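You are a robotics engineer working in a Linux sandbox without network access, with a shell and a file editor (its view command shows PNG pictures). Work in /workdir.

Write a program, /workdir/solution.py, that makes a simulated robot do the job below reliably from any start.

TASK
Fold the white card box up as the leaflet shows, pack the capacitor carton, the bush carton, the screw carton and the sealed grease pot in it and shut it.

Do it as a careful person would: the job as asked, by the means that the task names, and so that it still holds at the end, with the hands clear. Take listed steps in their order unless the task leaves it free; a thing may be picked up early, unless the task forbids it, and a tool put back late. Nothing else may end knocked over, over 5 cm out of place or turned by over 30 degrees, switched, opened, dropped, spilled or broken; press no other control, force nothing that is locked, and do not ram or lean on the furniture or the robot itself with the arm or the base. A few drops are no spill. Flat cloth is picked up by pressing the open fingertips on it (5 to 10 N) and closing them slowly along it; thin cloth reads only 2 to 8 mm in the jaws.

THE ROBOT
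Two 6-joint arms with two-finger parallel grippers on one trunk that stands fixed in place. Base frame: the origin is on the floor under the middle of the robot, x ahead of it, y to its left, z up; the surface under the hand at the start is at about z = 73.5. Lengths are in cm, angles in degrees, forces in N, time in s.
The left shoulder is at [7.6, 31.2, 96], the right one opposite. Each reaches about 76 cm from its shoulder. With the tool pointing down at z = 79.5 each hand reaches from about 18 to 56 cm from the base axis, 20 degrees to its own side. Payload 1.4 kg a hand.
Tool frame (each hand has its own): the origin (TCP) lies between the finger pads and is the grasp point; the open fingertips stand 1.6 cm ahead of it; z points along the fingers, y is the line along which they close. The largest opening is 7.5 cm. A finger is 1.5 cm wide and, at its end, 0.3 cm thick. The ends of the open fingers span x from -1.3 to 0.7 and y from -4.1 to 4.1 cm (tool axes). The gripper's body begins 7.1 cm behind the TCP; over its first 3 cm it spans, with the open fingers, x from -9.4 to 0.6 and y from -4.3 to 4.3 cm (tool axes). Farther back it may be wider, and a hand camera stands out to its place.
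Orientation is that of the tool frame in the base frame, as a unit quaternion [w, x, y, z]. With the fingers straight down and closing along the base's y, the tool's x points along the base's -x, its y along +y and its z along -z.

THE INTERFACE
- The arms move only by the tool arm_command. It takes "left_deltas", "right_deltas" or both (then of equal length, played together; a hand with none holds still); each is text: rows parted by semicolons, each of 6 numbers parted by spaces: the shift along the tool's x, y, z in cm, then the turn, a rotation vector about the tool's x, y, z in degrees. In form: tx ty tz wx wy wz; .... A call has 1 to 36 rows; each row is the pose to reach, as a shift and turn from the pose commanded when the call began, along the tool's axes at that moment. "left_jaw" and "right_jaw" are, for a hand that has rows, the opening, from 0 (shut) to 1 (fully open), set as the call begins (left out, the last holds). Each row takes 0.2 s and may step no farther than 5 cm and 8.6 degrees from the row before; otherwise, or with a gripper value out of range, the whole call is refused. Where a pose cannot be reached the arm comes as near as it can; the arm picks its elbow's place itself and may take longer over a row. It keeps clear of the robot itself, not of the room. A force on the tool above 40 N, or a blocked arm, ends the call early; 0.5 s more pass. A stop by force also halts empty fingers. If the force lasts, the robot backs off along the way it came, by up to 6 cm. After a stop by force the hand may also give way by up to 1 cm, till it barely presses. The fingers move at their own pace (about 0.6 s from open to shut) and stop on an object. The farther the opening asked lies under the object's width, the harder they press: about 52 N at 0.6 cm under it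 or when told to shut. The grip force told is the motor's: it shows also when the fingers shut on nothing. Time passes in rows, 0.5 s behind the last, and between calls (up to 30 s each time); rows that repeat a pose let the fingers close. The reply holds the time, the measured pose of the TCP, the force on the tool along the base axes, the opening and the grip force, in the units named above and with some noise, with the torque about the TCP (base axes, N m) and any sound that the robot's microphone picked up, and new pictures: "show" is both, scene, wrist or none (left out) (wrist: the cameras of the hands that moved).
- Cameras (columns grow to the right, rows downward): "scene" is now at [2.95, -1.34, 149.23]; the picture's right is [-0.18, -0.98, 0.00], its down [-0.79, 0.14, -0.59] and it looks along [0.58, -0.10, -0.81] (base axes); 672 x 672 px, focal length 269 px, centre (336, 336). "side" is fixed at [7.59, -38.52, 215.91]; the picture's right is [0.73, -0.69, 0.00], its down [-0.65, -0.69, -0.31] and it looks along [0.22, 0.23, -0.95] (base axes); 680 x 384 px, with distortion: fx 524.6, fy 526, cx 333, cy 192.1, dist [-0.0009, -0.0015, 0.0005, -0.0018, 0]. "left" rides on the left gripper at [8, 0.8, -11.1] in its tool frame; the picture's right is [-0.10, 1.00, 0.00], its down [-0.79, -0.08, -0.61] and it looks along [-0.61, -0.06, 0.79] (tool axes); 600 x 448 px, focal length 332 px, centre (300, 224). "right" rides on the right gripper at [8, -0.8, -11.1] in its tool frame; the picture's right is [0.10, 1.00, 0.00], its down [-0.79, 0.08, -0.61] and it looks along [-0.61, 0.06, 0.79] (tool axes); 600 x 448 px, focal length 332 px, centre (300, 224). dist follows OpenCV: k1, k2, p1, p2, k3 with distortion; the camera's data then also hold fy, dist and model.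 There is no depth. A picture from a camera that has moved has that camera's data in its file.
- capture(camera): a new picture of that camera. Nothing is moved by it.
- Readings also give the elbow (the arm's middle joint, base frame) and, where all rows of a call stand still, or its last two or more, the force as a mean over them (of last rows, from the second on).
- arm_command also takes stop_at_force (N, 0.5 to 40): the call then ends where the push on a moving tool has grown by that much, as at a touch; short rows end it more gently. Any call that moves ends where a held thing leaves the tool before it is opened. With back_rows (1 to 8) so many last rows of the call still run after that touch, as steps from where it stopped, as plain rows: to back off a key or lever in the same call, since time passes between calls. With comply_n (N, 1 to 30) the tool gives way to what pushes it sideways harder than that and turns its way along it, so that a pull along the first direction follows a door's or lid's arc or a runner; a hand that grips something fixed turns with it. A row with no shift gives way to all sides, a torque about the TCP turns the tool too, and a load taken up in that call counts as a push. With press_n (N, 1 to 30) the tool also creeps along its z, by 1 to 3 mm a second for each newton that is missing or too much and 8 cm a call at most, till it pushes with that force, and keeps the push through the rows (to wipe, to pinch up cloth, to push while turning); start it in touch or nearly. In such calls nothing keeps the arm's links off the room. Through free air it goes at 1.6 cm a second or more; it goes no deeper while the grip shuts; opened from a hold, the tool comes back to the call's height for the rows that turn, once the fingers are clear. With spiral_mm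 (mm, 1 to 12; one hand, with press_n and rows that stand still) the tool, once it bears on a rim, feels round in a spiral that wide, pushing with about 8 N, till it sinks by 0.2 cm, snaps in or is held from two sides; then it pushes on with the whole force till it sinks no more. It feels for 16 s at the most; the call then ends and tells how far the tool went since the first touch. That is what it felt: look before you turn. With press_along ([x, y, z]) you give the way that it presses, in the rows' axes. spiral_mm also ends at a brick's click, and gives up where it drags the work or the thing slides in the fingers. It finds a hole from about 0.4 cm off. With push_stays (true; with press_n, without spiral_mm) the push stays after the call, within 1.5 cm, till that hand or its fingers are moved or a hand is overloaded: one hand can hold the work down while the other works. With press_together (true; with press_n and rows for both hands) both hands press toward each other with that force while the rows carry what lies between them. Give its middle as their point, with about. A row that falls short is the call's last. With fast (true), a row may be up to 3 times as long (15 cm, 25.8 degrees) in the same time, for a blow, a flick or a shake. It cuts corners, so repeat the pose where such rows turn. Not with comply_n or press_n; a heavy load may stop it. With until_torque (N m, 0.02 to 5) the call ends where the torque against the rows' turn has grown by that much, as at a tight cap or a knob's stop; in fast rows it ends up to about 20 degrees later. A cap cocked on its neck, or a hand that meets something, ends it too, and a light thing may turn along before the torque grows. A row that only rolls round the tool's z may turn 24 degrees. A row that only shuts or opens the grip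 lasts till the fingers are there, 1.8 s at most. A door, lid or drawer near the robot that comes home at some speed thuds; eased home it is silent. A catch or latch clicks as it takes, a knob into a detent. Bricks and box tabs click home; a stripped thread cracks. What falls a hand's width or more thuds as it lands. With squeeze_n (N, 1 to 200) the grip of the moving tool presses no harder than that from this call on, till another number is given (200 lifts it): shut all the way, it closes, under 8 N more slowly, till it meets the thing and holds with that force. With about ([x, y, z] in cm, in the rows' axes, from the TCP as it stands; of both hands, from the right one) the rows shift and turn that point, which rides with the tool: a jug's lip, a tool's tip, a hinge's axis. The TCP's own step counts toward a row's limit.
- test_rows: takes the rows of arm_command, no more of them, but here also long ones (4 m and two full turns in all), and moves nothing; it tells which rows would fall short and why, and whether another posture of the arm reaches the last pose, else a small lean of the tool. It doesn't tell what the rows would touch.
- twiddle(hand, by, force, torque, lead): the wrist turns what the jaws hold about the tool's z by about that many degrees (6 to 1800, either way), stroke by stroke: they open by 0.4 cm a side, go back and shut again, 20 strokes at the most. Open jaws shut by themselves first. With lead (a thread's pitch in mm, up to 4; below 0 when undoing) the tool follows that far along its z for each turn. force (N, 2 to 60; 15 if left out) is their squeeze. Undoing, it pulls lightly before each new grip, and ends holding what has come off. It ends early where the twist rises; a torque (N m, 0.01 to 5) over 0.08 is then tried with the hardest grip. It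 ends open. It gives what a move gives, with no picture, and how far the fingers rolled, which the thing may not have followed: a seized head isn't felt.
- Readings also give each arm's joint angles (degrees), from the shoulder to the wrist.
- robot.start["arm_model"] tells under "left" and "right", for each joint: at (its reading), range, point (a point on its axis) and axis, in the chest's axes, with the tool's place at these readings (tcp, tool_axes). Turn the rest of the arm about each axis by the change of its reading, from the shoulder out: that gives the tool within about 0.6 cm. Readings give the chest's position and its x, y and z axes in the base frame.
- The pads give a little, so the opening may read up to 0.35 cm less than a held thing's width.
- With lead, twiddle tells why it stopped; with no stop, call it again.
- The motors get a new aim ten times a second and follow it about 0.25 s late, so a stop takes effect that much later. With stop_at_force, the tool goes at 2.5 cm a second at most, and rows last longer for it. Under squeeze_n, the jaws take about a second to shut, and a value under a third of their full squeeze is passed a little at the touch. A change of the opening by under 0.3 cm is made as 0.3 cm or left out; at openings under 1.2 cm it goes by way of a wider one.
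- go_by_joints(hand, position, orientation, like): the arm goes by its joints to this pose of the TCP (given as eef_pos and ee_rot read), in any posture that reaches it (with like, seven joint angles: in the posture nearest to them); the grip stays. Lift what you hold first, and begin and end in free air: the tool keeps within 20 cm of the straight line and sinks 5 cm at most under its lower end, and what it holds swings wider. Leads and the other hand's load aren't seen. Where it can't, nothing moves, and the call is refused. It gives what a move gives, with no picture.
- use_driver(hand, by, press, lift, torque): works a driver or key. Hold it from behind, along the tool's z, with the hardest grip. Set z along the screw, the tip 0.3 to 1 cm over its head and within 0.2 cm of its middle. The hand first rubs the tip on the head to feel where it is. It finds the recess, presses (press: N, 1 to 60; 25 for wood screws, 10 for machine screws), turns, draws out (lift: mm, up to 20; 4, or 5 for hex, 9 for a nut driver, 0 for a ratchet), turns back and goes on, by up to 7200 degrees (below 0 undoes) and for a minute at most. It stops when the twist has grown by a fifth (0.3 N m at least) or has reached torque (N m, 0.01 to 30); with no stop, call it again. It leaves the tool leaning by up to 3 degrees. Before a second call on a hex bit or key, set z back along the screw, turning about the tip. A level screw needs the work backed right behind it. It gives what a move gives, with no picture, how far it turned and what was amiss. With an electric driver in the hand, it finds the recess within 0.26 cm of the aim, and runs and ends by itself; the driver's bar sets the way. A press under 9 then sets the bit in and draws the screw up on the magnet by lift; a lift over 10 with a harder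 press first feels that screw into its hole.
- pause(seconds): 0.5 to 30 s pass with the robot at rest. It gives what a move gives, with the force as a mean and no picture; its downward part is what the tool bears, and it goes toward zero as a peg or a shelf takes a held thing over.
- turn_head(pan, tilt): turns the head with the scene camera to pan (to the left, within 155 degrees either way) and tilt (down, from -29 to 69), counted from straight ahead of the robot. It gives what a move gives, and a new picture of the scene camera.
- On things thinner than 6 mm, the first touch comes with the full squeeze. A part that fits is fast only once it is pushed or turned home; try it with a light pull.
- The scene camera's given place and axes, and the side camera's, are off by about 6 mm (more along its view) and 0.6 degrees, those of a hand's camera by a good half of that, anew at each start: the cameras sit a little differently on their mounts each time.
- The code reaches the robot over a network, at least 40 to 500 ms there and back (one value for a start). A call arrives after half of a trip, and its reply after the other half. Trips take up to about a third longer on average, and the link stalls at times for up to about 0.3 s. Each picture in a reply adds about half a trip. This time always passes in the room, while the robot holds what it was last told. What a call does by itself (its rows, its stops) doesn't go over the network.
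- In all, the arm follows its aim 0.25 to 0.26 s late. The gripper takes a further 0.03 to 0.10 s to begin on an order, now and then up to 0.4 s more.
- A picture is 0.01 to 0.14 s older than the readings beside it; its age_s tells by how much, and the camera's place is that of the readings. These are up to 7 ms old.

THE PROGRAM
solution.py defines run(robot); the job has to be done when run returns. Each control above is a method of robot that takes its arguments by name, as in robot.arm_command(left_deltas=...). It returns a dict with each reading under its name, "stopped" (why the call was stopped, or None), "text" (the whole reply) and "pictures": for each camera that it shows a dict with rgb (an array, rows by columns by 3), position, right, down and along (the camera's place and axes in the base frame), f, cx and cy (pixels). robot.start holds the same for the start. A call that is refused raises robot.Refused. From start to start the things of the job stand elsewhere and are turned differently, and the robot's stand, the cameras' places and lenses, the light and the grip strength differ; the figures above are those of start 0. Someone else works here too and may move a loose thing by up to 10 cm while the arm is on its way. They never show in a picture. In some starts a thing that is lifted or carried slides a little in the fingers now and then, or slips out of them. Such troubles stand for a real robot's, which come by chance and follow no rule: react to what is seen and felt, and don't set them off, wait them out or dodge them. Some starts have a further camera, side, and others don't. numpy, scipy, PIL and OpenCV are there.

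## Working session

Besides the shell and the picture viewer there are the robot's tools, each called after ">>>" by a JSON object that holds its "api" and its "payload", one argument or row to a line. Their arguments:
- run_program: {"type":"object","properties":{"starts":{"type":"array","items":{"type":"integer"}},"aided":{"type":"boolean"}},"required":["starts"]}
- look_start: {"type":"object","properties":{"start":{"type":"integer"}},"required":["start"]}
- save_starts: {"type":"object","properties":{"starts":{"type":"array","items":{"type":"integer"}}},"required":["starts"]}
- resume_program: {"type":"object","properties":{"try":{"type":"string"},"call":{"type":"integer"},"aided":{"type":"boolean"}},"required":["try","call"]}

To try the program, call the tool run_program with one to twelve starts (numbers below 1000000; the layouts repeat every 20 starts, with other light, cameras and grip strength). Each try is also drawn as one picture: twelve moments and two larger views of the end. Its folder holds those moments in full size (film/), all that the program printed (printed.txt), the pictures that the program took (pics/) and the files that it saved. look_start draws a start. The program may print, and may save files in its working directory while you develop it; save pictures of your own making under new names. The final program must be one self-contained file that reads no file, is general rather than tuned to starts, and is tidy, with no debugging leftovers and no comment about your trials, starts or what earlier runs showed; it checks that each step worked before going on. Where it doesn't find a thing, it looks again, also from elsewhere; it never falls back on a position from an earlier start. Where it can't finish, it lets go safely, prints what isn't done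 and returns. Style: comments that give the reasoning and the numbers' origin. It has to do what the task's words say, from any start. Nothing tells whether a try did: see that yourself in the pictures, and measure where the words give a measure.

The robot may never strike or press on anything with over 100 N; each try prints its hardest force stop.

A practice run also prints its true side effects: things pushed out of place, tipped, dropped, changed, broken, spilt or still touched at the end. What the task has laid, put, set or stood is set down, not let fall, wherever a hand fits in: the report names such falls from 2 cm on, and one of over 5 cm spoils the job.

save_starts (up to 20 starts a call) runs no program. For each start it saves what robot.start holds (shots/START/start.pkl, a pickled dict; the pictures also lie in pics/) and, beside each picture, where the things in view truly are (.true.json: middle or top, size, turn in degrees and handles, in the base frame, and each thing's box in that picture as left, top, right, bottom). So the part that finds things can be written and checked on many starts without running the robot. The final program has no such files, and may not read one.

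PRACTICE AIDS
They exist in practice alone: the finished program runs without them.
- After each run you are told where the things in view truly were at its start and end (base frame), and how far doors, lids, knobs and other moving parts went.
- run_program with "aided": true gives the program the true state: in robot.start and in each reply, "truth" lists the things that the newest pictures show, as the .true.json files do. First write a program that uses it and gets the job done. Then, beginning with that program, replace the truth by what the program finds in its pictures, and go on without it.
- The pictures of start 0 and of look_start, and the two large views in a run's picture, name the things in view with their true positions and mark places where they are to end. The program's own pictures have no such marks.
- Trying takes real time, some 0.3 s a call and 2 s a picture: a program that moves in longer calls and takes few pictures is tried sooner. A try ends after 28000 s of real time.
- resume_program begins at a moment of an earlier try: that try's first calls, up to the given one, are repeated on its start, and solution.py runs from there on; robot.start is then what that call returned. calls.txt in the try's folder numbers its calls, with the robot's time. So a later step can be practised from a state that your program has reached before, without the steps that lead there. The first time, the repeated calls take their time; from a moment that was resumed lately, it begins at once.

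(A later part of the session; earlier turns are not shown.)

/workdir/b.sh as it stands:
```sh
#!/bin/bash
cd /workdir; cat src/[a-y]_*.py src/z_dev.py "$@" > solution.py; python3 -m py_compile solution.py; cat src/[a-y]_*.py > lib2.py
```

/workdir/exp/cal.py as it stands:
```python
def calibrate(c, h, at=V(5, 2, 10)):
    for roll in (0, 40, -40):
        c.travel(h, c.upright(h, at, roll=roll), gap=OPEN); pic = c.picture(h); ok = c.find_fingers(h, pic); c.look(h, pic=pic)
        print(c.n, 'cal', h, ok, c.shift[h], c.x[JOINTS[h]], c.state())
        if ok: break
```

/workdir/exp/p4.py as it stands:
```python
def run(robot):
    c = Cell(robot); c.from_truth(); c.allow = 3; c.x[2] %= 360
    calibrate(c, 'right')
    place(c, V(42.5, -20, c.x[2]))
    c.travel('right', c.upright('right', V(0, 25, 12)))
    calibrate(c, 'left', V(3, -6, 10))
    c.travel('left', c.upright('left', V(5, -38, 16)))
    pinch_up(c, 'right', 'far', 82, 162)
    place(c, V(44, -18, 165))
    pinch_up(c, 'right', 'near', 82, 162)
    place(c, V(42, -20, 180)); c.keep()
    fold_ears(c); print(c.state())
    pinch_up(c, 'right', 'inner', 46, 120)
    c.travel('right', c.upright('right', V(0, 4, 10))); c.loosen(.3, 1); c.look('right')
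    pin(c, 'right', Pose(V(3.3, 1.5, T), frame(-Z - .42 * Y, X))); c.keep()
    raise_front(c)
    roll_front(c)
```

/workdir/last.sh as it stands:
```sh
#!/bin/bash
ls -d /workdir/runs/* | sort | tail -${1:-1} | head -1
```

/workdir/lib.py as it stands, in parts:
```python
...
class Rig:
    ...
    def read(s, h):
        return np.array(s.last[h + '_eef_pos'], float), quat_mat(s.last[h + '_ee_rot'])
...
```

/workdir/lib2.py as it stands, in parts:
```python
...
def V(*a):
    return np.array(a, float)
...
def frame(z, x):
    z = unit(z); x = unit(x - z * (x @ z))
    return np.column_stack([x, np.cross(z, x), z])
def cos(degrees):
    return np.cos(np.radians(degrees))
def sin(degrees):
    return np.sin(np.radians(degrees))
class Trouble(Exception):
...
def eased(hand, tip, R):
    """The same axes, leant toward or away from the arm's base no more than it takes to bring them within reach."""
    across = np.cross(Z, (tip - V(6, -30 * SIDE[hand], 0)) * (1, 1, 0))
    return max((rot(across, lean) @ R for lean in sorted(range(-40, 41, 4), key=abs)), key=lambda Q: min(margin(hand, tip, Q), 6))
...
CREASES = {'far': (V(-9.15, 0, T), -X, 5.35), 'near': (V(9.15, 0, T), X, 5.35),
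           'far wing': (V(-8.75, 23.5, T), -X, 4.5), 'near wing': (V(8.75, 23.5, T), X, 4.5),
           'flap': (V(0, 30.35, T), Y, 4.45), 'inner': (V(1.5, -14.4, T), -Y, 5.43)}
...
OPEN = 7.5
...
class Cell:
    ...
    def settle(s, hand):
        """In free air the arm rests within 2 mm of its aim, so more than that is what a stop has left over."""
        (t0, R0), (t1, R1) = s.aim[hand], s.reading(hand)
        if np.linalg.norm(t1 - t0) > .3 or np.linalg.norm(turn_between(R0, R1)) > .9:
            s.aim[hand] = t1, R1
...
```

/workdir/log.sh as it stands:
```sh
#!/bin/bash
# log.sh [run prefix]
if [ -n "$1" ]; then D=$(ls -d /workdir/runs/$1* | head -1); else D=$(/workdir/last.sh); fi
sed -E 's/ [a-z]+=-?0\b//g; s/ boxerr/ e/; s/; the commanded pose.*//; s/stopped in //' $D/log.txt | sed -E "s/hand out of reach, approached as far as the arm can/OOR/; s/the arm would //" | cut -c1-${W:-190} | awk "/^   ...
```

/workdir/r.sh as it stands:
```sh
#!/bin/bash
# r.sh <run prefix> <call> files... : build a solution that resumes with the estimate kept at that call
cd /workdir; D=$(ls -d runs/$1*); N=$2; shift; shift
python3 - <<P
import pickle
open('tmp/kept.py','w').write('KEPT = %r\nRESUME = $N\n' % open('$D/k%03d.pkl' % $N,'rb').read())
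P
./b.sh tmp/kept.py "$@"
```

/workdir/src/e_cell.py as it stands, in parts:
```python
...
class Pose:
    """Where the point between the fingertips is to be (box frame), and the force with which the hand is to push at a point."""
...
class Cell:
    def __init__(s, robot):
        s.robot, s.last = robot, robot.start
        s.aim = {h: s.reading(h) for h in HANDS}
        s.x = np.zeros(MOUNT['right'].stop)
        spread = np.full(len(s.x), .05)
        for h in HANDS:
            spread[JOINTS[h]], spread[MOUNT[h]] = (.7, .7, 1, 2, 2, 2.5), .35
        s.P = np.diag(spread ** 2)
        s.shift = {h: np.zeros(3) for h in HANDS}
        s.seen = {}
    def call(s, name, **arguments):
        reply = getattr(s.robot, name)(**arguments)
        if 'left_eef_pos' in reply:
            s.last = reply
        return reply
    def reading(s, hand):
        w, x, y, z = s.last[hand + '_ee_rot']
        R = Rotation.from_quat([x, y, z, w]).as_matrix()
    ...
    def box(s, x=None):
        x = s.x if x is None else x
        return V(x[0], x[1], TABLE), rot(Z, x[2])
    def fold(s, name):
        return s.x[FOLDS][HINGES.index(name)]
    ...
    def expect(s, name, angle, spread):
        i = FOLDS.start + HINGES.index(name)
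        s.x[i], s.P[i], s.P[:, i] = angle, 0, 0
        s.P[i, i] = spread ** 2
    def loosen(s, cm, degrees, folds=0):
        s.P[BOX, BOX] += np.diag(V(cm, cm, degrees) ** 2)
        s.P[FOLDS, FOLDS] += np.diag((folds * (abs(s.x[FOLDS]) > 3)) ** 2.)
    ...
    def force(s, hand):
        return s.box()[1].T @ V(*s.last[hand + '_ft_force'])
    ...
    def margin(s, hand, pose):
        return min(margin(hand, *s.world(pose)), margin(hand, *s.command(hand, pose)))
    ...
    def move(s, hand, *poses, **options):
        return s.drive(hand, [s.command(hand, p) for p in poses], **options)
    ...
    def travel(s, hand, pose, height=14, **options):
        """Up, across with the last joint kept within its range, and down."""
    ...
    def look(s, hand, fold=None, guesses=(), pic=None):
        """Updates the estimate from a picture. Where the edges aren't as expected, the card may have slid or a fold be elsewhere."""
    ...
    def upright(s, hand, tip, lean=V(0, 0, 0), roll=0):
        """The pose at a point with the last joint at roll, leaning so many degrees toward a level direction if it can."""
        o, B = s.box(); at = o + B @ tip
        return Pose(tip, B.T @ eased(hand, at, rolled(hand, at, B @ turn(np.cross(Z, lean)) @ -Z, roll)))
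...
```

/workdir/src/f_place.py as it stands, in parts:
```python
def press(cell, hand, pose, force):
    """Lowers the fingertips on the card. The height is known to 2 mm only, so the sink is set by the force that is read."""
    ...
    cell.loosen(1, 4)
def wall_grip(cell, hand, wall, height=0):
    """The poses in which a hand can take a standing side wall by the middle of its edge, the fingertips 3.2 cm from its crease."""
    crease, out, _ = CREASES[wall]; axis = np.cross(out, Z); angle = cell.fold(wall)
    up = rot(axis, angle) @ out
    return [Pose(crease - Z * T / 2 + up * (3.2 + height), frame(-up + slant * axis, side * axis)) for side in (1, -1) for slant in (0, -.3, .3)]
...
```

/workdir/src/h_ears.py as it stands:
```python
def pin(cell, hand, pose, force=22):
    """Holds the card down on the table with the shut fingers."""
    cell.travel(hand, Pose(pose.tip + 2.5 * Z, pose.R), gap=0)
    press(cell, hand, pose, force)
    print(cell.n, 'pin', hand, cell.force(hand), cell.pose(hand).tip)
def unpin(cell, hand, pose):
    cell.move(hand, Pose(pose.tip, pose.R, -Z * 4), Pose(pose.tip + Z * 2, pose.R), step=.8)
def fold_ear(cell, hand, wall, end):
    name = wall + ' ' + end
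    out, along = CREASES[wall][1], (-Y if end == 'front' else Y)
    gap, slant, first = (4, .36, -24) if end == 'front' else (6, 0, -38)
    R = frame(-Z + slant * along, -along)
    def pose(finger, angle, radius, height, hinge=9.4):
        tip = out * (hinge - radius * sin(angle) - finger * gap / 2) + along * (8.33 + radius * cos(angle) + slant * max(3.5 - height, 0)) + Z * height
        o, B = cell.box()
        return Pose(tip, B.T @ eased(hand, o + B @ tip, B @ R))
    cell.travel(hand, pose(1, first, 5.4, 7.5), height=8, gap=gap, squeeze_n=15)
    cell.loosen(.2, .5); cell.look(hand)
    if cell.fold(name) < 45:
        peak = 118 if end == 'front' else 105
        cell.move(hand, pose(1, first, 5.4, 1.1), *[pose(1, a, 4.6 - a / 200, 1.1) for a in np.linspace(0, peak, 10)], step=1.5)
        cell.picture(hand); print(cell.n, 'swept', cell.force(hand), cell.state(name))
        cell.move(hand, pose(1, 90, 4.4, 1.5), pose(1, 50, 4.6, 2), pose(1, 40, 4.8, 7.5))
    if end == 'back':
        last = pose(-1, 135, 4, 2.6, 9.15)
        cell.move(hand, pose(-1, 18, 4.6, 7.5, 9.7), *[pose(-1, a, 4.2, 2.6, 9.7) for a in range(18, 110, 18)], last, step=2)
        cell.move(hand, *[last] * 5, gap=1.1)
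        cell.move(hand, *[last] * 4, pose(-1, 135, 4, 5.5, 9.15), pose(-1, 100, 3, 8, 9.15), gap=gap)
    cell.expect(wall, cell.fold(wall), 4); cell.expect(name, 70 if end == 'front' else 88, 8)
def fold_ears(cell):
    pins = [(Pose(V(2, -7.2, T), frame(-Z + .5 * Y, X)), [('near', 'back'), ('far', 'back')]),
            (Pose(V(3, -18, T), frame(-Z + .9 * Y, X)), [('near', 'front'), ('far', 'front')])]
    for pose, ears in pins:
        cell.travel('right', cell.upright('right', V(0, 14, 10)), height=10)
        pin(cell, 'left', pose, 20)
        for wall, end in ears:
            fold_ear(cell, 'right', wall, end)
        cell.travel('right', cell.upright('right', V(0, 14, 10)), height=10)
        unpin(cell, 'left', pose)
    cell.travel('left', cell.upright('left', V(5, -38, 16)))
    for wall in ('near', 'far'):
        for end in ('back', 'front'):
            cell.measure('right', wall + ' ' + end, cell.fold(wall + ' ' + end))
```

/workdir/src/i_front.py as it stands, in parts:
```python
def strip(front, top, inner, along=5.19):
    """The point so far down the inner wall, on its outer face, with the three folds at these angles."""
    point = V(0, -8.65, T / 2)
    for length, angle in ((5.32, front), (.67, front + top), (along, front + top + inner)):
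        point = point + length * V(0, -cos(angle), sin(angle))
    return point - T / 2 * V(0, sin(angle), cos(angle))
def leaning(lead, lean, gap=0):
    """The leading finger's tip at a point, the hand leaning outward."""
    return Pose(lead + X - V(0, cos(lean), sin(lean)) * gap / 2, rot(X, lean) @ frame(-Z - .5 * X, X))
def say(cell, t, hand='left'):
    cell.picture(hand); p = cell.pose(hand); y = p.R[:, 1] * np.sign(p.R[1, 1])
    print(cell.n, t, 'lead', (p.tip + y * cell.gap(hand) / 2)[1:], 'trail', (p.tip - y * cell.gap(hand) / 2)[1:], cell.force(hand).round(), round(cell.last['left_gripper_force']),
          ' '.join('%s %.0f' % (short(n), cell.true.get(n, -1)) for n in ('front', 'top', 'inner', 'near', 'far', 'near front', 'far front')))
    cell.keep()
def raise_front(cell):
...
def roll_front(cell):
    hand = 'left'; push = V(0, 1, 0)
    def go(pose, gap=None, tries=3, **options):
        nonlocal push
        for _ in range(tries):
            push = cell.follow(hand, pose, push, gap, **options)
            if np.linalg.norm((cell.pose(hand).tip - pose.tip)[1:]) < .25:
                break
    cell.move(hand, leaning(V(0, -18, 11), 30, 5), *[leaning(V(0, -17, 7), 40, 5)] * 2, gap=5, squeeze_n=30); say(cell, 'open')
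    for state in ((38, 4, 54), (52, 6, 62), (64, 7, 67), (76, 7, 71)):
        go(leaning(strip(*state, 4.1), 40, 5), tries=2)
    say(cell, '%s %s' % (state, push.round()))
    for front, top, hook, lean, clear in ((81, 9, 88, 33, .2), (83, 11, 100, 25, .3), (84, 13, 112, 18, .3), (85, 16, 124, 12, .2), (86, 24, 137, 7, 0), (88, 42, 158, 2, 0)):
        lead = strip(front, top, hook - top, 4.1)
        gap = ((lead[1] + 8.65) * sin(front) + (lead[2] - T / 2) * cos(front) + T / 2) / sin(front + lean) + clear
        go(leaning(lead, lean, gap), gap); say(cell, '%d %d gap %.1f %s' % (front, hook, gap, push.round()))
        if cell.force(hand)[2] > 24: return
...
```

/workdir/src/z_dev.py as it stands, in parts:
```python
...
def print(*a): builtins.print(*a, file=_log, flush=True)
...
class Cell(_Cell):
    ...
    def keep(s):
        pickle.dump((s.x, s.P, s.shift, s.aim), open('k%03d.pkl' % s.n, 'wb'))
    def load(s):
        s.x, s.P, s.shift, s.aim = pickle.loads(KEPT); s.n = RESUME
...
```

```bash
cd /workdir; W=250 ./log.sh | head -60
```

```text
321 clamp lead [-8.3   1.12] trail [-9.46  1.13] [ 1. -1.  0.] 3 front 90 top 56 inner 176 near 88 far 88 nf 90 ff -1
325 over lead [-7.52  7.51] trail [-7.52  7.51] [12.  2.  1.] 3 front 90 top 56 inner 176 near 88 far 88 nf 90 ff 90
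[-7.35 -8.37  5.8 ] [-7.26  1.89 14.1 ]
328 press lead [-8.33  1.1 ] trail [-9.47  1.11] [ 2. -2.  2.] 2 front 90 top 58 inner 177 near 88 far 88 nf 90 ff 90
[-7.29 -8.35  5.52] [-1.2   3.47 21.1 ]
330 press lead [-8.37  1.1 ] trail [-9.49  1.11] [-1. -1.  2.] 1 front 90 top 70 inner 178 near 88 far 88 nf 90 ff 90
[-7.1  -8.36  5.24] [-5.06  5.25 29.2 ]
332 press lead [-8.38  1.1 ] trail [-9.52  1.11] [ 1. -1.  1.] 1 front 90 top 70 inner 178 near 88 far 88 nf 90 ff 90
[-7.07 -8.32  5.2 ] [-3.05  5.11 27.4 ]
334 squeeze 0.8 9 lead [-8.51  1.07] trail [-9.45  1.08] [-2.  1.  1.] 9 front 90 top 76 inner 180 near 89 far 89 nf 90 ff 90
[-7.08 -8.33  5.17] [-2.55  5.23 26.7 ]
336 squeeze 0 16 lead [-8.55  1.06] trail [-9.47  1.07] [-2.  4.  1.] 14 front 90 top 78 inner 180 near 89 far 89 nf 90 ff 90
[-7.08 -8.34  5.16] [-2.49  6.63 27.3 ]
338 squeeze 0 30 lead [-8.59  1.07] trail [-9.47  1.08] [-3.  4.  0.] 30 front 90 top 78 inner 180 near 89 far 89 nf 90 ff 90
   ! 339  ['heard: click, click']
[-7.05 -8.39  5.13] [-2.53  4.53 26.7 ]
340 squeeze 1.3 30 lead [-8.45  0.95] trail [-9.74  0.96] [-3.  3.  0.] 0 front 90 top 83 inner 179 near 89 far 89 nf 90 ff 90
[-7.04 -8.39  5.11] [-2.72  4.12 27.  ]
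342 squeeze 0 9 lead [-8.64  0.93] trail [-9.58  0.94] [-3.  4.  1.] 9 front 90 top 84 inner 180 near 89 far 89 nf 90 ff 90
344 off lead [-8.57  1.02] trail [-9.51  1.03] [ 4. -5.  1.] 8 front 90 top 84 inner 180 near 89 far 89 nf 90 ff 90
346 open lead [-7.51  1.04] trail [-10.54   1.08] [ 4. -5.  0.] 0 front 90 top 83 inner 179 near 89 far 89 nf 90 ff 90
```

```bash
cd /workdir
python3 - <<'E'
p='src/h_ears.py'; s=open(p).read()
a=s.index("def fold_ear("); b=s.index("def fold_ears(")
s=s[:a]+'''def fold_ear(cell, hand, wall, end):
    name = wall + ' ' + end
    out, along = CREASES[wall][1], (-Y if end == 'front' else Y)
    gap, slant, first = (4, .36, -24) if end == 'front' else (6, 0, -38)
    R = frame(-Z + slant * along, -along)
    def pose(finger, angle, radius, height, hinge=9.4):
        tip = out * (hinge - radius * sin(angle) - finger * gap / 2) + along * (8.33 + radius * cos(angle) + slant * max(3.5 - height, 0)) + Z * height
        o, B = cell.box()
        return Pose(tip, B.T @ eased(hand, o + B @ tip, B @ R))
    cell.travel(hand, pose(1, first, 5.4, 7.5), height=8, gap=gap, squeeze_n=15)
    cell.loosen(.2, .5); cell.look(hand)
    if cell.fold(name) < 45:
        cell.move(hand, pose(1, first, 5.4, 1.1), *[pose(1, a, 4.6 - a / 200, 1.1) for a in np.linspace(0, 105, 10)],
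                  pose(1, 90, 4.4, 1.5), pose(1, 50, 4.6, 2), pose(1, 40, 4.8, 7.5), step=1.5)
    gap = 6; last = pose(-1, 135, 4, 2.6, 9.15)
    cell.move(hand, pose(-1, 18, 4.6, 7.5, 9.7), *[pose(-1, a, 4.2, 2.6, 9.7) for a in range(18, 110, 18)], last, gap=gap, step=2)
    cell.move(hand, *[last] * 5, gap=1.4 if end == 'front' else 1.1)
    cell.move(hand, *[last] * 4, pose(-1, 135, 4, 5.5, 9.15), pose(-1, 100, 3, 8, 9.15), gap=gap)
    cell.expect(wall, cell.fold(wall), 4); cell.expect(name, 88, 8)
'''+s[b:]
s+='''def square_wall(cell, wall, hand='right'):
    """A crease rests anywhere within 3.5 degrees of its set, so a wall that was last pushed upright stays 7 degrees steeper."""
    k = max(range(6), key=lambda k: min(cell.margin(hand, wall_grip(cell, hand, wall, angle=91)[k]), 15) - 3 * (k % 3 > 0))
    cell.travel(hand, wall_grip(cell, hand, wall, 4.5, 86)[k], height=9, gap=4, squeeze_n=15)
    grip = wall_grip(cell, hand, wall, angle=91)[k]
    cell.move(hand, grip, step=1.5)
    cell.move(hand, *[grip] * 4, gap=0)
    cell.move(hand, *[grip] * 4, wall_grip(cell, hand, wall, 4.5, 86)[k], gap=3.5, step=1.5)
    cell.loosen(.3, 1); cell.expect(wall, 83, 3)
'''
open(p,'w').write(s)
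p='src/f_place.py'; s=open(p).read()
s=s.replace("def wall_grip(cell, hand, wall, height=0):","def wall_grip(cell, hand, wall, height=0, angle=None):").replace("angle = cell.fold(wall)\n    up","angle = angle or cell.fold(wall)\n    up")
open(p,'w').write(s)
p='src/e_cell.py'; s=open(p).read()
s=s.replace("        s.seen = {}\n","        s.seen, s.clicks = {}, 0\n").replace("            s.last = reply\n","            s.last = reply\n        s.clicks += sum(line.count('click') for line in reply['text'].split('\\n') if line.startswith('heard'))\n")
open(p,'w').write(s)
p='src/i_front.py'; s=open(p).read()
s=s.replace("lead + X - V","lead + 2 * X - V")
a=s.index("    cell.move(hand, leaning(V(0, -18, 11)")
s=s[:a]+'''    cell.move(hand, leaning(V(0, -18, 11), 30, 5.3), *[leaning(V(0, -17, 7), 40, 5.3)] * 2, gap=5.3, squeeze_n=30); say(cell, 'open')
    for state, lean in (((38, 4, 54), 40), ((52, 6, 62), 40), ((64, 7, 67), 33), ((73, 7, 71), 25)):
        go(leaning(strip(*state, 4.1), lean, 5.3), tries=2)
    say(cell, '%s %s' % (state, push.round()))
    for front, top, hook, lean, clear in ((75, 8, 90, 16, .5), (76, 9, 102, 9, .4), (78, 10, 114, 4, .4), (82, 13, 126, 2, .3), (86, 22, 138, 0, .1), (88, 42, 158, 0, 0)):
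        lead = strip(front, top, hook - top, 4.1)
        gap = ((lead[1] + 8.65) * sin(front) + (lead[2] - T / 2) * cos(front) + T / 2) / sin(front + lean) + clear
        go(leaning(lead, lean, gap), gap); say(cell, '%d %d gap %.1f %s' % (front, hook, gap, push.round()))
        if cell.force(hand)[2] > 30: raise Trouble('jam')
    last = leaning(V(0, -7.85, 2), 0, .95)
    cell.move(hand, *[last] * 4, gap=0, squeeze_n=16); say(cell, 'shut')
def press_home(cell, pinned):
    hold = leaning(V(0, -7.85, 2), 0, .95)
    for n, a in (('front', 90), ('top', 60), ('inner', 180), ('near', 88), ('far', 88), ('near front', 90), ('far front', 90)):
        cell.expect(n, a, 1)
    unpin(cell, 'right', pinned)
    R = frame(-Z - .3 * Y + .3 * X, -Y); at = V(-7, -8.8, 6)
    cell.travel('right', Pose(at + V(0, 9, 3), R), height=9)
    cell.move('right', Pose(at + 2 * Z, R)); cell.loosen(.3, .7); print(cell.look('right'), cell.state())
    cell.move('right', Pose(at, R), step=.7)
    press(cell, 'right', Pose(at - .3 * Z, R), 28); print(cell.pose('right').tip, cell.force('right'))
    before = cell.clicks
    for _ in range(4):
        cell.move('left', *[hold] * 4, gap=1.3, squeeze_n=30); say(cell, 'ease')
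        if cell.clicks >= before + 2:
            break
        cell.move('left', *[hold] * 4, gap=0, squeeze_n=10); say(cell, 'squeeze')
    cell.move('right', Pose(at, R, -4 * Z), Pose(at + 3 * Z, R), Pose(at + V(0, 12, 6), R))
    cell.move('left', *[hold] * 3, gap=3); say(cell, 'open')
'''
open(p,'w').write(s)
s=open('exp/p4.py').read()
a=s.index("    c.travel('right', c.upright('right', V(0, 4, 10)))")
s=s[:a]+'''    square_wall(c, 'far'); square_wall(c, 'near')
    c.travel('right', c.upright('right', V(0, 4, 10))); c.loosen(.3, 1); c.look('right'); print(c.state())
    pinned = Pose(V(3.3, 2, T), frame(-Z - .42 * Y, X))
    pin(c, 'right', pinned); c.keep()
    raise_front(c)
    roll_front(c)
    press_home(c, pinned)
    c.travel('left', c.upright('left', V(5, -38, 16))); c.keep()
'''
open('exp/p4.py','w').write(s)
E
./b.sh exp/cal.py exp/p4.py
```

```text
(no output)
```

>>> {"api": "run_program", "payload": {
  "starts": [5,1,8],
  "aided": true
}}

```text
start 5: the program crashed; ended at 581 s after 336 calls; force stops 0; side effects: kitbox is still touched; kitbox inner is still touched; picture: runs/069_start5/film.png
truly, at the start (base frame, cm): white card box middle [41.6, -18.5, 73.6], turned -171.0 degrees; capacitor carton middle [58.9, 30.7, 75.8], turned -7.0 degrees; white card box inside top [41.6, -18.7, 73.8], turned -171.0 degrees; bush carton middle [65.2, 24.0, 75.7], turned -7.0 degrees; screw carton middle [57.6, 19.8, 75.6], turned -7.0 degrees; sealed grease pot middle [64.0, 14.0, 75.7], turned -7.0 degrees; white card box right front ear middle [28.1, -9.2, 73.6], turned to -0.0 degrees (shut 90.0, open 0.0); white card box front wall middle [39.8, -7.3, 73.6], turned to -0.0 degrees (shut 90.0, open 0.0); white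 card box wall top middle [39.3, -4.4, 73.6], turned to -0.0 degrees (shut 90.0, open 0.0); white card box inner wall middle [38.9, -1.5, 73.6], turned to -0.0 degrees (shut 90.0, open 0.0); white card box right side middle [29.9, -20.4, 73.6], turned to 0.0 degrees (shut 90.0, open 0.0); white card box left front ear middle [51.4, -5.6, 73.6], turned to -0.0 degrees (shut 90.0, open 0.0); white card box left side middle [53.2, -16.7, 73.6], turned to 0.0 degrees (shut 90.0, open 0.0); white card box right back ear middle [31.7, -31.5, 73.6], turned to 0.0 degrees (shut 90.0, open 0.0); white card box back wall middle [43.3, -29.7, 73.6], turned to -0.0 degrees (shut 90.0, open 0.0); white card box left back ear middle [55.0, -27.8, 73.6], turned to 0.0 degrees (shut 90.0, open 0.0)
truly, at the end (base frame, cm): white card box middle [41.7, -20.6, 73.6], turned -179.0 degrees; capacitor carton middle [58.9, 30.7, 75.8], turned -7.0 degrees; white card box inside top [41.8, -20.8, 73.8], turned -179.0 degrees; bush carton middle [65.2, 24.0, 75.7], turned -7.0 degrees; screw carton middle [57.6, 19.8, 75.6], turned -7.0 degrees; sealed grease pot middle [64.0, 14.0, 75.7], turned -7.0 degrees; white card box inner wall middle [41.6, -11.8, 78.9], turned to 107.3 degrees (shut 90.0, open 0.0); white card box wall top middle [41.6, -9.2, 78.6], turned to 12.5 degrees (shut 90.0, open 0.0); white card box front wall middle [41.6, -10.7, 76.0], turned to 60.4 degrees (shut 90.0, open 0.0); white card box right front ear middle [35.1, -13.7, 76.3], turned to 116.3 degrees (shut 90.0, open 0.0); white card box right back ear middle [35.7, -29.0, 76.3], turned to 90.5 degrees (shut 90.0, open 0.0); white card box right side middle [32.6, -20.8, 76.3], turned to 90.1 degrees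 (shut 90.0, open 0.0); white card box back wall middle [41.9, -32.0, 73.6], turned to 0.0 degrees (shut 90.0, open 0.0); white card box left front ear middle [48.1, -13.3, 76.3], turned to 112.2 degrees (shut 90.0, open 0.0); white card box left back ear middle [48.1, -28.8, 76.3], turned to 91.8 degrees (shut 90.0, open 0.0); white card box left side middle [50.9, -20.5, 76.3], turned to 90.1 degrees (shut 90.0, open 0.0)
truly, parts that move: white card box right front ear turns from 90 (shut) to 0 (open) degrees: -0 at the start, -20.2 to 166.4 on the way, 116.3 at the end; white card box front wall turns from 90 (shut) to 0 (open) degrees: -0 at the start, -0.1 to 67.1 on the way, 60.4 at the end; white card box wall top turns from 90 (shut) to 0 (open) degrees: -0 at the start, -0.1 to 14.8 on the way, 12.5 at the end; white card box inner wall turns from 90 (shut) to 0 (open) degrees: -0 at the start, -0 to 117.4 on the way, 107.3 at the end; white card box right side turns from 90 (shut) to 0 (open) degrees: 0 at the start, 0 to 144.7 on the way, 90.1 at the end; white card box left front ear turns from 90 (shut) to 0 (open) degrees: -0 at the start, -18.9 to 164.8 on the way, 112.2 at the end; white card box left side turns from 90 (shut) to 0 (open) degrees: 0 at the start, 0 to 143.4 on the way, 90.1 at the end; white card box right back ear turns from 90 (shut) to 0 (open) degrees: 0 at the start, -20.3 to 166.7 on the way, 90.5 at the end
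Traceback (most recent call last):
  File "solution.py", line 791, in run
    roll_front(c)
    ~~~~~~~~~~^^^
  File "solution.py", line 691, in roll_front
    if cell.force(hand)[2] > 30: raise Trouble('jam')
                                 ^^^^^^^^^^^^^^^^^^^^
<run_path>.Trouble: jam

start 1: the program crashed; ended at 552 s after 320 calls; force stops 0; side effects: kitbox front is still touched; kitbox inner is still touched; picture: runs/069_start1/film.png
truly, at the start (base frame, cm): white card box middle [37.6, -16.0, 73.6], turned 172.0 degrees; capacitor carton middle [46.7, 17.5, 75.8], turned -127.0 degrees; white card box inside top [37.5, -16.1, 73.8], turned 172.0 degrees; bush carton middle [37.7, 15.5, 75.7], turned -127.0 degrees; screw carton middle [38.0, 24.1, 75.6], turned -127.0 degrees; sealed grease pot middle [29.8, 21.5, 75.7], turned -127.0 degrees; white card box right side middle [25.9, -14.3, 73.6], turned to -0.0 degrees (shut 90.0, open 0.0); white card box right front ear middle [27.4, -3.2, 73.6], turned to -0.0 degrees (shut 90.0, open 0.0); white card box front wall middle [39.1, -4.8, 73.6], turned to -0.0 degrees (shut 90.0, open 0.0); white card box wall top middle [39.6, -1.8, 73.6], turned to -0.0 degrees (shut 90.0, open 0.0); white card box inner wall middle [40.0, 1.1, 73.6], turned to -0.0 degrees (shut 90.0, open 0.0); white card box right back ear middle [24.3, -25.5, 73.6], turned to 0.0 degrees (shut 90.0, open 0.0); spares board middle [38.6, 19.2, 74.1], turned -127.0 degrees; white card box back wall middle [36.0, -27.2, 73.6], turned to -0.0 degrees (shut 90.0, open 0.0); white card box left side middle [49.3, -17.6, 73.6], turned to 0.0 degrees (shut 90.0, open 0.0); white card box left front ear middle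 [50.8, -6.5, 73.6], turned to -0.0 degrees (shut 90.0, open 0.0)
truly, at the end (base frame, cm): white card box middle [45.1, -19.9, 73.7], turned -173.0 degrees; capacitor carton middle [46.7, 17.5, 75.8], turned -127.0 degrees; white card box inside top [45.1, -20.1, 73.8], turned -173.0 degrees; bush carton middle [37.7, 15.5, 75.7], turned -127.0 degrees; screw carton middle [38.0, 24.1, 75.6], turned -127.0 degrees; sealed grease pot middle [29.8, 21.5, 75.7], turned -127.0 degrees; white card box inner wall middle [44.0, -12.0, 76.7], turned to 121.0 degrees (shut 90.0, open 0.0); white card box front wall middle [44.0, -11.3, 76.3], turned to 90.5 degrees (shut 90.0, open 0.0); white card box wall top middle [44.0, -11.7, 79.1], turned to 58.2 degrees (shut 90.0, open 0.0); white card box right front ear middle [37.7, -12.5, 76.4], turned to 90.0 degrees (shut 90.0, open 0.0); white card box left front ear middle [50.3, -10.9, 76.4], turned to 90.0 degrees (shut 90.0, open 0.0); white card box right side middle [35.9, -21.1, 76.3], turned to 87.7 degrees (shut 90.0, open 0.0); white card box left side middle [54.2, -18.7, 76.3], turned to 87.7 degrees (shut 90.0, open 0.0); white card box left back ear middle [52.4, -27.4, 76.5], turned to 90.0 degrees (shut 90.0, open 0.0); white card box right back ear middle [39.9, -28.9, 76.5], turned to 90.9 degrees (shut 90.0, open 0.0); white card box back wall middle [46.5, -31.2, 73.7], turned to -0.2 degrees (shut 90.0, open 0.0)
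truly, parts that move: white card box right side turns from 90 (shut) to 0 (open) degrees: -0 at the start, -0 to 144.8 on the way, 87.7 at the end; white card box right front ear turns from 90 (shut) to 0 (open) degrees: -0 at the start, -19.7 to 165.1 on the way, 90 at the end; white card box front wall turns from 90 (shut) to 0 (open) degrees: -0 at the start, -0.1 to 90.5 on the way, 90.5 at the end; white card box wall top turns from 90 (shut) to 0 (open) degrees: -0 at the start, -1.6 to 58.2 on the way, 58.2 at the end; white card box inner wall turns from 90 (shut) to 0 (open) degrees: -0 at the start, -0 to 127 on the way, 121 at the end; white card box right back ear turns from 90 (shut) to 0 (open) degrees: 0 at the start, -19.8 to 168.6 on the way, 90.9 at the end; white card box back wall turns from 90 (shut) to 0 (open) degrees: -0 at the start, -0.3 to 0.1 on the way, -0.2 at the end; white card box left side turns from 90 (shut) to 0 (open) degrees: 0 at the start, 0 to 146.1 on the way, 87.7 at the end
Traceback (most recent call last):
  File "solution.py", line 792, in run
    press_home(c, pinned)
    ~~~~~~~~~~^^^^^^^^^^^
  File "solution.py", line 700, in press_home
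    cell.travel('right', Pose(at + V(0, 9, 3), R), height=9)
    ~~~~~~~~~~~^^^^^^^^^^^^^^^^^^^^^^^^^^^^^^^^^^^^^^^^^^^^^
  File "solution.py", line 332, in travel
    raise Trouble('the %s hand cannot get to where it is needed' % hand)
<run_path>.Trouble: the right hand cannot get to where it is needed

start 8: the program crashed; ended at 557 s after 316 calls; force stops 0; side effects: kitbox front is still touched; kitbox inner is still touched; picture: runs/069_start8/film.png
truly, at the start (base frame, cm): white card box middle [40.6, -18.4, 73.6], turned -178.0 degrees; capacitor carton middle [55.3, 15.7, 75.8], turned -123.0 degrees; white card box inside top [40.6, -18.6, 73.8], turned -178.0 degrees; bush carton middle [46.4, 13.2, 75.7], turned -123.0 degrees; screw carton middle [46.1, 21.8, 75.6], turned -123.0 degrees; sealed grease pot middle [38.1, 18.7, 75.7], turned -123.0 degrees; white card box right front ear middle [28.4, -7.6, 73.6], turned to -0.0 degrees (shut 90.0, open 0.0); white card box right side middle [28.8, -18.9, 73.6], turned to -0.0 degrees (shut 90.0, open 0.0); white card box front wall middle [40.2, -7.1, 73.6], turned to -0.0 degrees (shut 90.0, open 0.0); white card box wall top middle [40.1, -4.1, 73.6], turned to -0.0 degrees (shut 90.0, open 0.0); white card box inner wall middle [40.0, -1.2, 73.6], turned to -0.0 degrees (shut 90.0, open 0.0); white card box right back ear middle [29.2, -30.1, 73.6], turned to 0.0 degrees (shut 90.0, open 0.0); white card box back wall middle [41.0, -29.8, 73.6], turned to -0.0 degrees (shut 90.0, open 0.0); white card box left front ear middle [52.0, -6.8, 73.6], turned to -0.0 degrees (shut 90.0, open 0.0); white card box left side middle [52.4, -18.0, 73.6], turned to 0.0 degrees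 (shut 90.0, open 0.0); white card box right lid wing middle [30.6, -41.3, 73.6], turned to 0.0 degrees (shut 90.0, open 0.0)
truly, at the end (base frame, cm): white card box middle [43.1, -21.4, 73.6], turned -177.0 degrees; capacitor carton middle [55.3, 15.7, 75.8], turned -123.0 degrees; white card box inside top [43.1, -21.5, 73.8], turned -177.0 degrees; bush carton middle [46.4, 13.2, 75.7], turned -123.0 degrees; screw carton middle [46.1, 21.8, 75.6], turned -123.0 degrees; sealed grease pot middle [38.1, 18.7, 75.7], turned -123.0 degrees; white card box inner wall middle [42.6, -13.4, 76.7], turned to 121.0 degrees (shut 90.0, open 0.0); white card box front wall middle [42.6, -12.7, 76.3], turned to 90.5 degrees (shut 90.0, open 0.0); white card box wall top middle [42.6, -13.1, 79.1], turned to 58.2 degrees (shut 90.0, open 0.0); white card box right front ear middle [36.3, -13.4, 76.4], turned to 90.0 degrees (shut 90.0, open 0.0); white card box left front ear middle [48.9, -12.7, 76.4], turned to 90.0 degrees (shut 90.0, open 0.0); white card box right side middle [33.9, -21.9, 76.3], turned to 87.8 degrees (shut 90.0, open 0.0); white card box left side middle [52.3, -20.8, 76.3], turned to 87.8 degrees (shut 90.0, open 0.0); white card box left back ear middle [49.9, -29.3, 76.4], turned to 90.5 degrees (shut 90.0, open 0.0); white card box right back ear middle [37.3, -30.1, 76.4], turned to 88.7 degrees (shut 90.0, open 0.0); white card box back wall middle [43.8, -32.7, 73.6], turned to -0.0 degrees (shut 90.0, open 0.0)
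truly, parts that move: white card box right front ear turns from 90 (shut) to 0 (open) degrees: -0 at the start, -17 to 168.7 on the way, 90 at the end; white card box right side turns from 90 (shut) to 0 (open) degrees: -0 at the start, -0 to 144.2 on the way, 87.8 at the end; white card box front wall turns from 90 (shut) to 0 (open) degrees: -0 at the start, -0.2 to 90.5 on the way, 90.5 at the end; white card box wall top turns from 90 (shut) to 0 (open) degrees: -0 at the start, -1.6 to 58.2 on the way, 58.2 at the end; white card box inner wall turns from 90 (shut) to 0 (open) degrees: -0 at the start, -0 to 129.7 on the way, 121 at the end; white card box right back ear turns from 90 (shut) to 0 (open) degrees: 0 at the start, -17.2 to 166.6 on the way, 88.7 at the end; white card box back wall turns from 90 (shut) to 0 (open) degrees: -0 at the start, -0 to 0.1 on the way, -0 at the end; white card box left front ear turns from 90 (shut) to 0 (open) degrees: -0 at the start, -28.7 to 165.5 on the way, 90 at the end
Traceback (most recent call last):
  File "solution.py", line 792, in run
    press_home(c, pinned)
    ~~~~~~~~~~^^^^^^^^^^^
  File "solution.py", line 700, in press_home
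    cell.travel('right', Pose(at + V(0, 9, 3), R), height=9)
    ~~~~~~~~~~~^^^^^^^^^^^^^^^^^^^^^^^^^^^^^^^^^^^^^^^^^^^^^
  File "solution.py", line 332, in travel
    raise Trouble('the %s hand cannot get to where it is needed' % hand)
<run_path>.Trouble: the right hand cannot get to where it is needed
```

```bash
cd /workdir; for s in 5 1 8; do echo == $s; W=170 ./log.sh 069_start$s | grep -v drag | grep -v 'inner ok' | sed -n '/near back ok/,$p' | head -50; done
```

```text
== 5
209 near back ok +3 (11, 15) 0.9 [nb 92/91 fb 88/92] e 0.2 -0.2 -0.1 m199
210 near front ok +1 (10, 11) 0.8 [nf 91/90 fb 88/92] e 0.3 -0.1 -0.2 m195
211 far back ok +1 (10, 15) 0.6 [fb 92/92] e 0.3 -0.1 -0.2 m208
214 far front ok +3 (24, 24) 0.5 [ff 88/88] e 0.4 -0.1 -0.4 m114
[near 76/77 nf 91/90 nb 91/91 far 78/78 ff 88/88 fb 92/92] e 0.4 -0.1 -0.4 m114
[top 2/4 inner 63/62 near 82/84 nf 90/90 nb 90/90 far 83/83 ff 81/80 fb 92/92] e 0.2 -0.0 -0.1 m148
288 pin right [ 0.24  2.4  19.5 ] [3.29 2.22 0.12]
291 hover lead [-17.04   8.05] trail [-19.19   6.97] [ 1. -2.  2.] 0 front 0 top 4 inner 62 near 83 far 83 nf 90 ff 80
294 grasp lead [-15.44   2.23] trail [-15.63   2.13] [-3.  2. -1.] 30 front -0 top 4 inner 63 near 83 far 83 nf 90 ff 80
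297 24 [-0. -0.  2.] 49 lead [-14.02   4.94] trail [-14.27   4.92] [ 2. -4. -3.] 30 front 22 top 5 inner 64 near 83 far 83 nf 90 ff 80
300 48 [-1.  0.  2.] 47 lead [-12.81   6.73] trail [-13.03   6.72] [ 4. -4. -4.] 30 front 43 top 3 inner 46 near 83 far 83 nf 90 ff 80
304 73 [-1.  3.  2.] 40 lead [-10.84   8.16] trail [-11.09   8.16] [-5.  3. -1.] 30 front 65 top 1 inner 25 near 83 far 81 nf 90 ff 84
306 73 [-1.  3.  2.] 40 lead [-10.59   8.23] trail [-10.84   8.22] [-0. -1. -2.] 30 front 67 top 1 inner 22 near 83 far 81 nf 90 ff 85
308 back lead [-13.7    5.79] trail [-13.92   5.77] [-2.  4. -1.] 30 front 32 top 2 inner 53 near 83 far 81 nf 90 ff 85
310 let go lead [-12.64  11.59] trail [-15.65  11.32] [ 1. -0. -3.] 0 front 32 top 2 inner 53 near 83 far 81 nf 90 ff 85
312 open lead [-16.95   7.1 ] trail [-21.04   3.68] [0. 1. 2.] 0 front 32 top 2 inner 53 near 83 far 81 nf 90 ff 85
319 (73, 7, 71) [-0.  2. -0.] lead [-7.04  7.93] trail [-11.92   5.72] [ 4. -6.  2.] 1 front 43 top 6 inner 84 near 83 far 81 nf 90 ff 85
321 75 90 gap 4.8 [-0.  2. -1.] lead [-6.24  7.36] trail [-10.92   6.03] [-1. -0.  2.] 0 front 51 top 8 inner 93 near 83 far 81 nf 90 ff 85
324 76 102 gap 4.7 [-1.  3. -2.] lead [-5.97  6.44] trail [-10.78   5.71] [ 4. -9.  5.] 1 front 50 top 9 inner 105 near 83 far 81 nf 90 ff 85
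328 78 114 gap 4.5 [-1.  6. -4.] lead [-6.27  5.59] trail [-10.77   5.4 ] [  7. -13.   9.] 2 front 48 top 10 inner 112 near 83 far 82 nf 90 ff 80
332 82 126 gap 4.0 [-2. 14. -8.] lead [-6.37  5.1 ] trail [-10.47   5.14] [ 2. -8. 18.] 6 front 48 top 12 inner 119 near 84 far 85 nf 99 ff 95
336 86 138 gap 3.3 [ -4.  14. -14.] lead [-6.11  4.62] trail [-9.52  4.72] [ 4. -9. 33.] 6 front 60 top 12 inner 120 near 90 far 90 nf 116 ff 112
== 1
196 near back ok +3 (13, 16) 0.8 [nb 91/91] e -1.1 -1.0 -1.2 m188
199 near front ok +3 (15, 17) 0.7 [nf 89/90] e -1.1 -1.0 -1.3 m105
202 far back ok +3 (16, 17) 0.7 [fb 90/90] e -1.1 -1.0 -1.2 m135
203 far front ok +1 (16, 27) 0.8 [ff 89/89] e -1.1 -1.0 -1.1 m135
[near 77/77 nf 89/90 nb 91/91 far 78/78 ff 89/89 fb 91/90] e -1.1 -1.0 -1.1 m135
[top 2/1 inner 51/51 near 83/84 nf 89/89 nb 91/91 far 84/85 ff 88/88 fb 90/90] e -1.1 -1.1 -1.2 m161
270 pin right [ 1.12  1.09 18.8 ] [3.33 2.26 0.17]
273 hover lead [-18.8    7.01] trail [-20.67   5.48] [1. 0. 2.] 0 front 0 top 1 inner 51 near 84 far 85 nf 89 ff 88
276 grasp lead [-16.04   1.8 ] trail [-16.22   1.66] [ 2. -3.  1.] 32 front -0 top 1 inner 50 near 84 far 85 nf 89 ff 88
279 24 [-1.  0.  3.] 48 lead [-14.67   4.8 ] trail [-14.89   4.74] [ 3. -5. -3.] 31 front 24 top 2 inner 50 near 84 far 85 nf 89 ff 88
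282 48 [-1.  1.  2.] 44 lead [-12.72   6.97] trail [-12.95   6.96] [ 3. -5. -4.] 32 front 48 top 1 inner 40 near 84 far 85 nf 89 ff 88
286 73 [-2.  3.  2.] 36 lead [-10.75   8.12] trail [-10.98   8.12] [ 3. -9. -4.] 32 front 69 top -1 inner 20 near 84 far 85 nf 89 ff 88
288 73 [-2.  3.  2.] 36 lead [-10.54   8.23] trail [-10.77   8.23] [ 4. -7. -3.] 31 front 71 top -2 inner 17 near 84 far 85 nf 89 ff 88
290 back lead [-13.85   5.79] trail [-14.08   5.78] [-2.  4.  0.] 32 front 34 top 0 inner 51 near 84 far 85 nf 89 ff 88
292 let go lead [-12.7   11.75] trail [-15.72  11.47] [ 3. -4. -3.] 0 front 34 top 0 inner 50 near 84 far 85 nf 89 ff 88
294 open lead [-17.14   6.92] trail [-21.23   3.48] [ 4. -3.  3.] 0 front 34 top 0 inner 50 near 84 far 85 nf 89 ff 88
299 (73, 7, 71) [-0.  1. -1.] lead [-6.9   8.09] trail [-11.7    5.83] [ 2. -5.  2.] 0 front 74 top 5 inner 77 near 84 far 85 nf 89 ff 88
303 75 90 gap 4.8 [-0.  0. -2.] lead [-6.04  7.31] trail [-10.68   5.93] [ 2. -4.  2.] 0 front 78 top 6 inner 87 near 84 far 85 nf 89 ff 88
305 76 102 gap 4.7 [-0.  0. -2.] lead [-5.8   6.38] trail [-10.57   5.57] [ 3. -6.  3.] 0 front 79 top 8 inner 100 near 84 far 85 nf 89 ff 88
308 78 114 gap 4.5 [-0. -1. -3.] lead [-5.58  5.32] trail [-10.08   4.95] [-3.  3.  3.] 0 front 83 top 10 inner 112 near 84 far 85 nf 89 ff 88
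310 82 126 gap 4.0 [-0. -1. -3.] lead [-5.5   4.28] trail [-9.51  4.08] [ 2. -6.  3.] 0 front 87 top 10 inner 124 near 85 far 85 nf 89 ff 89
312 86 138 gap 3.3 [ 0. -1. -2.] lead [-5.69  3.34] trail [-9.08  3.3 ] [-5. 10.  3.] 1 front 90 top 10 inner 136 near 86 far 86 nf 90 ff 90
   ! 315 row 1 (left hand): the held thing left the tool
316 88 158 gap 2.3 [ 1. -0. -7.] lead [-6.77  3.05] trail [-8.99  3.06] [-1.  3.  3.] 6 front 90 top 28 inner 153 near 87 far 87 nf 90 ff 90
318 shut lead [-7.25  2.65] trail [-9.04  2.64] [-2.  5. 10.] 12 front 90 top 36 inner 161 near 87 far 87 nf 90 ff 90
   ! 320  ['right OOR: row 11 (row 11: meet the other arm; short by 0.9 cm and 8.0 degrees)']
== 8
183 near back ok +3 (12, 16) 0.8 [nb 90/89] e 0.2 0.3 0.8 m210
186 near front ok +3 (16, 17) 0.7 [nf 91/91] e 0.2 0.3 0.8 m113
189 far back ok +3 (13, 14) 0.7 [fb 91/91] e 0.2 0.3 0.7 m148
190 far front ok +1 (21, 27) 0.8 [ff 89/89] e 0.2 0.3 0.7 m149
[near 76/76 nf 91/91 nb 89/89 far 79/79 ff 89/89 fb 91/91] e 0.2 0.3 0.7 m149
   ! 216 row 3 (right hand): the held thing left the tool
[top 2/1 inner 57/55 near 82/83 nf 91/91 nb 89/89 far 86/86 ff 88/88 fb 91/90] e 0.1 0.3 0.6 m164
266 pin right [-0.22  2.92 18.3 ] [3.1  2.18 0.11]
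269 hover lead [-17.95   7.75] trail [-19.96   6.43] [ 1. -2.  2.] 0 front -0 top 1 inner 55 near 83 far 86 nf 91 ff 88
272 grasp lead [-15.82   2.03] trail [-16.03   1.9 ] [-2.  1.  0.] 33 front 1 top 1 inner 56 near 83 far 86 nf 91 ff 88
275 24 [1. 0. 2.] 49 lead [-14.34   4.96] trail [-14.58   4.92] [-0. -2. -2.] 33 front 27 top 2 inner 54 near 83 far 86 nf 91 ff 88
278 48 [1. 0. 2.] 46 lead [-12.64   6.83] trail [-12.88   6.82] [ 1. -5. -4.] 33 front 50 top 1 inner 38 near 83 far 86 nf 91 ff 88
282 73 [1. 2. 3.] 38 lead [-10.71   7.96] trail [-10.95   7.95] [ 2. -9. -6.] 34 front 70 top -2 inner 19 near 83 far 86 nf 91 ff 88
284 73 [1. 2. 3.] 38 lead [-10.55   8.02] trail [-10.79   8.01] [ 1. -7. -6.] 33 front 72 top -2 inner 18 near 83 far 86 nf 91 ff 88
286 back lead [-13.88   5.75] trail [-14.12   5.73] [-3.  4. -0.] 33 front 36 top 0 inner 50 near 83 far 86 nf 91 ff 88
288 let go lead [-12.5   11.72] trail [-15.52  11.46] [-2.  4. -3.] 0 front 35 top 0 inner 50 near 83 far 86 nf 91 ff 88
290 open lead [-16.93   7.09] trail [-21.01   3.65] [ 0. -1.  3.] 0 front 35 top 0 inner 50 near 83 far 86 nf 91 ff 88
296 (73, 7, 71) [ 1.  1. -0.] lead [-6.78  8.05] trail [-11.59   5.78] [ 2. -5.  1.] 0 front 72 top 5 inner 83 near 83 far 86 nf 91 ff 88
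298 75 90 gap 4.8 [ 1.  1. -1.] lead [-6.11  7.26] trail [-10.74   5.9 ] [-4.  4.  1.] 0 front 75 top 6 inner 93 near 83 far 86 nf 91 ff 88
300 76 102 gap 4.7 [ 1.  0. -1.] lead [-5.68  6.39] trail [-10.43   5.58] [ 3. -9.  2.] 0 front 78 top 8 inner 102 near 83 far 86 nf 91 ff 88
304 78 114 gap 4.5 [ 2. -2. -3.] lead [-5.36  5.55] trail [-9.86  5.14] [-3.  5.  5.] 0 front 83 top 8 inner 108 near 84 far 86 nf 98 ff 89
306 82 126 gap 4.0 [ 1. -2. -2.] lead [-5.84  4.14] trail [-9.87  4.  ] [ 3. -5.  4.] 0 front 86 top 10 inner 128 near 87 far 87 nf 89 ff 89
308 86 138 gap 3.3 [ 1. -2. -2.] lead [-5.89  3.25] trail [-9.14  3.25] [  6. -10.   4.] 0 front 90 top 10 inner 138 near 86 far 87 nf 90 ff 90
   ! 311 row 2 (left hand): the held thing left the tool
312 88 158 gap 2.3 [ 2.  0. -6.] lead [-6.88  2.98] trail [-9.14  3.02] [-0. -1.  1.] 5 front 90 top 26 inner 153 near 87 far 87 nf 90 ff 90
314 shut lead [-7.33  2.58] trail [-9.22  2.57] [ 7. -9. 10.] 13 front 90 top 33 inner 160 near 87 far 87 nf 90 ff 90
   ! 316  ['right OOR: row 10 (row 10: meet the other arm; short by 0.8 cm and 7.0 degrees)']
```

```bash
cd /workdir
python3 - <<'E'
p='src/i_front.py'; s=open(p).read()
s=s.replace("""    for state, lean in (((38, 4, 54), 40), ((52, 6, 62), 40), ((64, 7, 67), 33), ((73, 7, 71), 25)):
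        go(leaning(strip(*state, 4.1), lean, 5.3), tries=2)""","""    for state, lean in (((38, 4, 54), 40), ((52, 6, 62), 40), ((64, 7, 68), 33), ((72, 7, 73), 25)):
        go(leaning(strip(*state, 3.6), lean, 5.3), tries=2)""")
s=s.replace("leaning(V(0, -17, 7), 40, 5.3)","leaning(V(0, -16.5, 6.8), 40, 5.3)")
s=s.replace("((75, 8, 90, 16, .5), (76, 9, 102, 9, .4), (78, 10, 114, 4, .4), (82, 13, 126, 2, .3), (86, 22, 138, 0, .1), (88, 42, 158, 0, 0))","((74, 8, 90, 16, .6), (75, 9, 102, 9, .4), (76, 10, 114, 4, .4), (80, 10, 126, 2, .3), (85, 12, 138, 0, .1), (88, 25, 152, 0, .1))")
s=s.replace("lead = strip(front, top, hook - top, 4.1)","lead = strip(front, top, hook - top, min(hook / 24, 4.3))")
s=s.replace("""    cell.move(hand, *[last] * 4, gap=0, squeeze_n=16); say(cell, 'shut')
""","""    for _ in range(3):
        cell.move(hand, *[last] * 4, gap=0, squeeze_n=40); say(cell, 'shut')
        if cell.gap(hand) < 1.1:
            break
    cell.move(hand, *[last] * 4, gap=1.25); cell.settle(hand); cell.move(hand, last, last); say(cell, 'eased')
""")
s=s.replace("""    cell.travel('right', Pose(at + V(0, 9, 3), R), height=9)
""","""    cell.move('right', Pose(pinned.tip + 8 * Z, pinned.R), Pose(V(-7, 3, 10), frame(-Z - .4 * Y, X - Y)), Pose(V(-7.3, 2, 10), R)); cell.settle('right')
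""")
a=s.index("    for _ in range(4):\n        cell.move('left', *[hold] * 4, gap=1.3"); b=s.index("    cell.move('right', Pose(at, R, -4 * Z)")
s=s[:a]+"""    for _ in range(4):
        cell.move('left', *[hold] * 4, gap=0, squeeze_n=10); say(cell, 'squeeze')
        cell.move('left', *[hold] * 4, gap=1.3, squeeze_n=30); say(cell, 'ease')
        if cell.clicks >= before + 2:
            break
"""+s[b:]
open(p,'w').write(s)
s=open('exp/p4.py').read().replace("46, 120)","44, 98)"); open('exp/p4.py','w').write(s)
E
cat > exp/q3.py <<'E'
def run(robot):
    c = Cell(robot); c.load(); c.allow = 3
    pinned = Pose(V(3.3, 2, T), frame(-Z - .42 * Y, X))
    raise_front(c)
    roll_front(c)
    press_home(c, pinned)
    c.travel('left', c.upright('left', V(5, -38, 16)))
    c.travel('right', c.upright('right', V(3, 2, 12)), gap=OPEN); c.loosen(1, 3); c.expect('top', 83, 1); print(c.look('right'), c.state()); c.keep()
E
./r.sh 069_start8 266 exp/cal.py exp/q3.py
```

```text
(no output)
```

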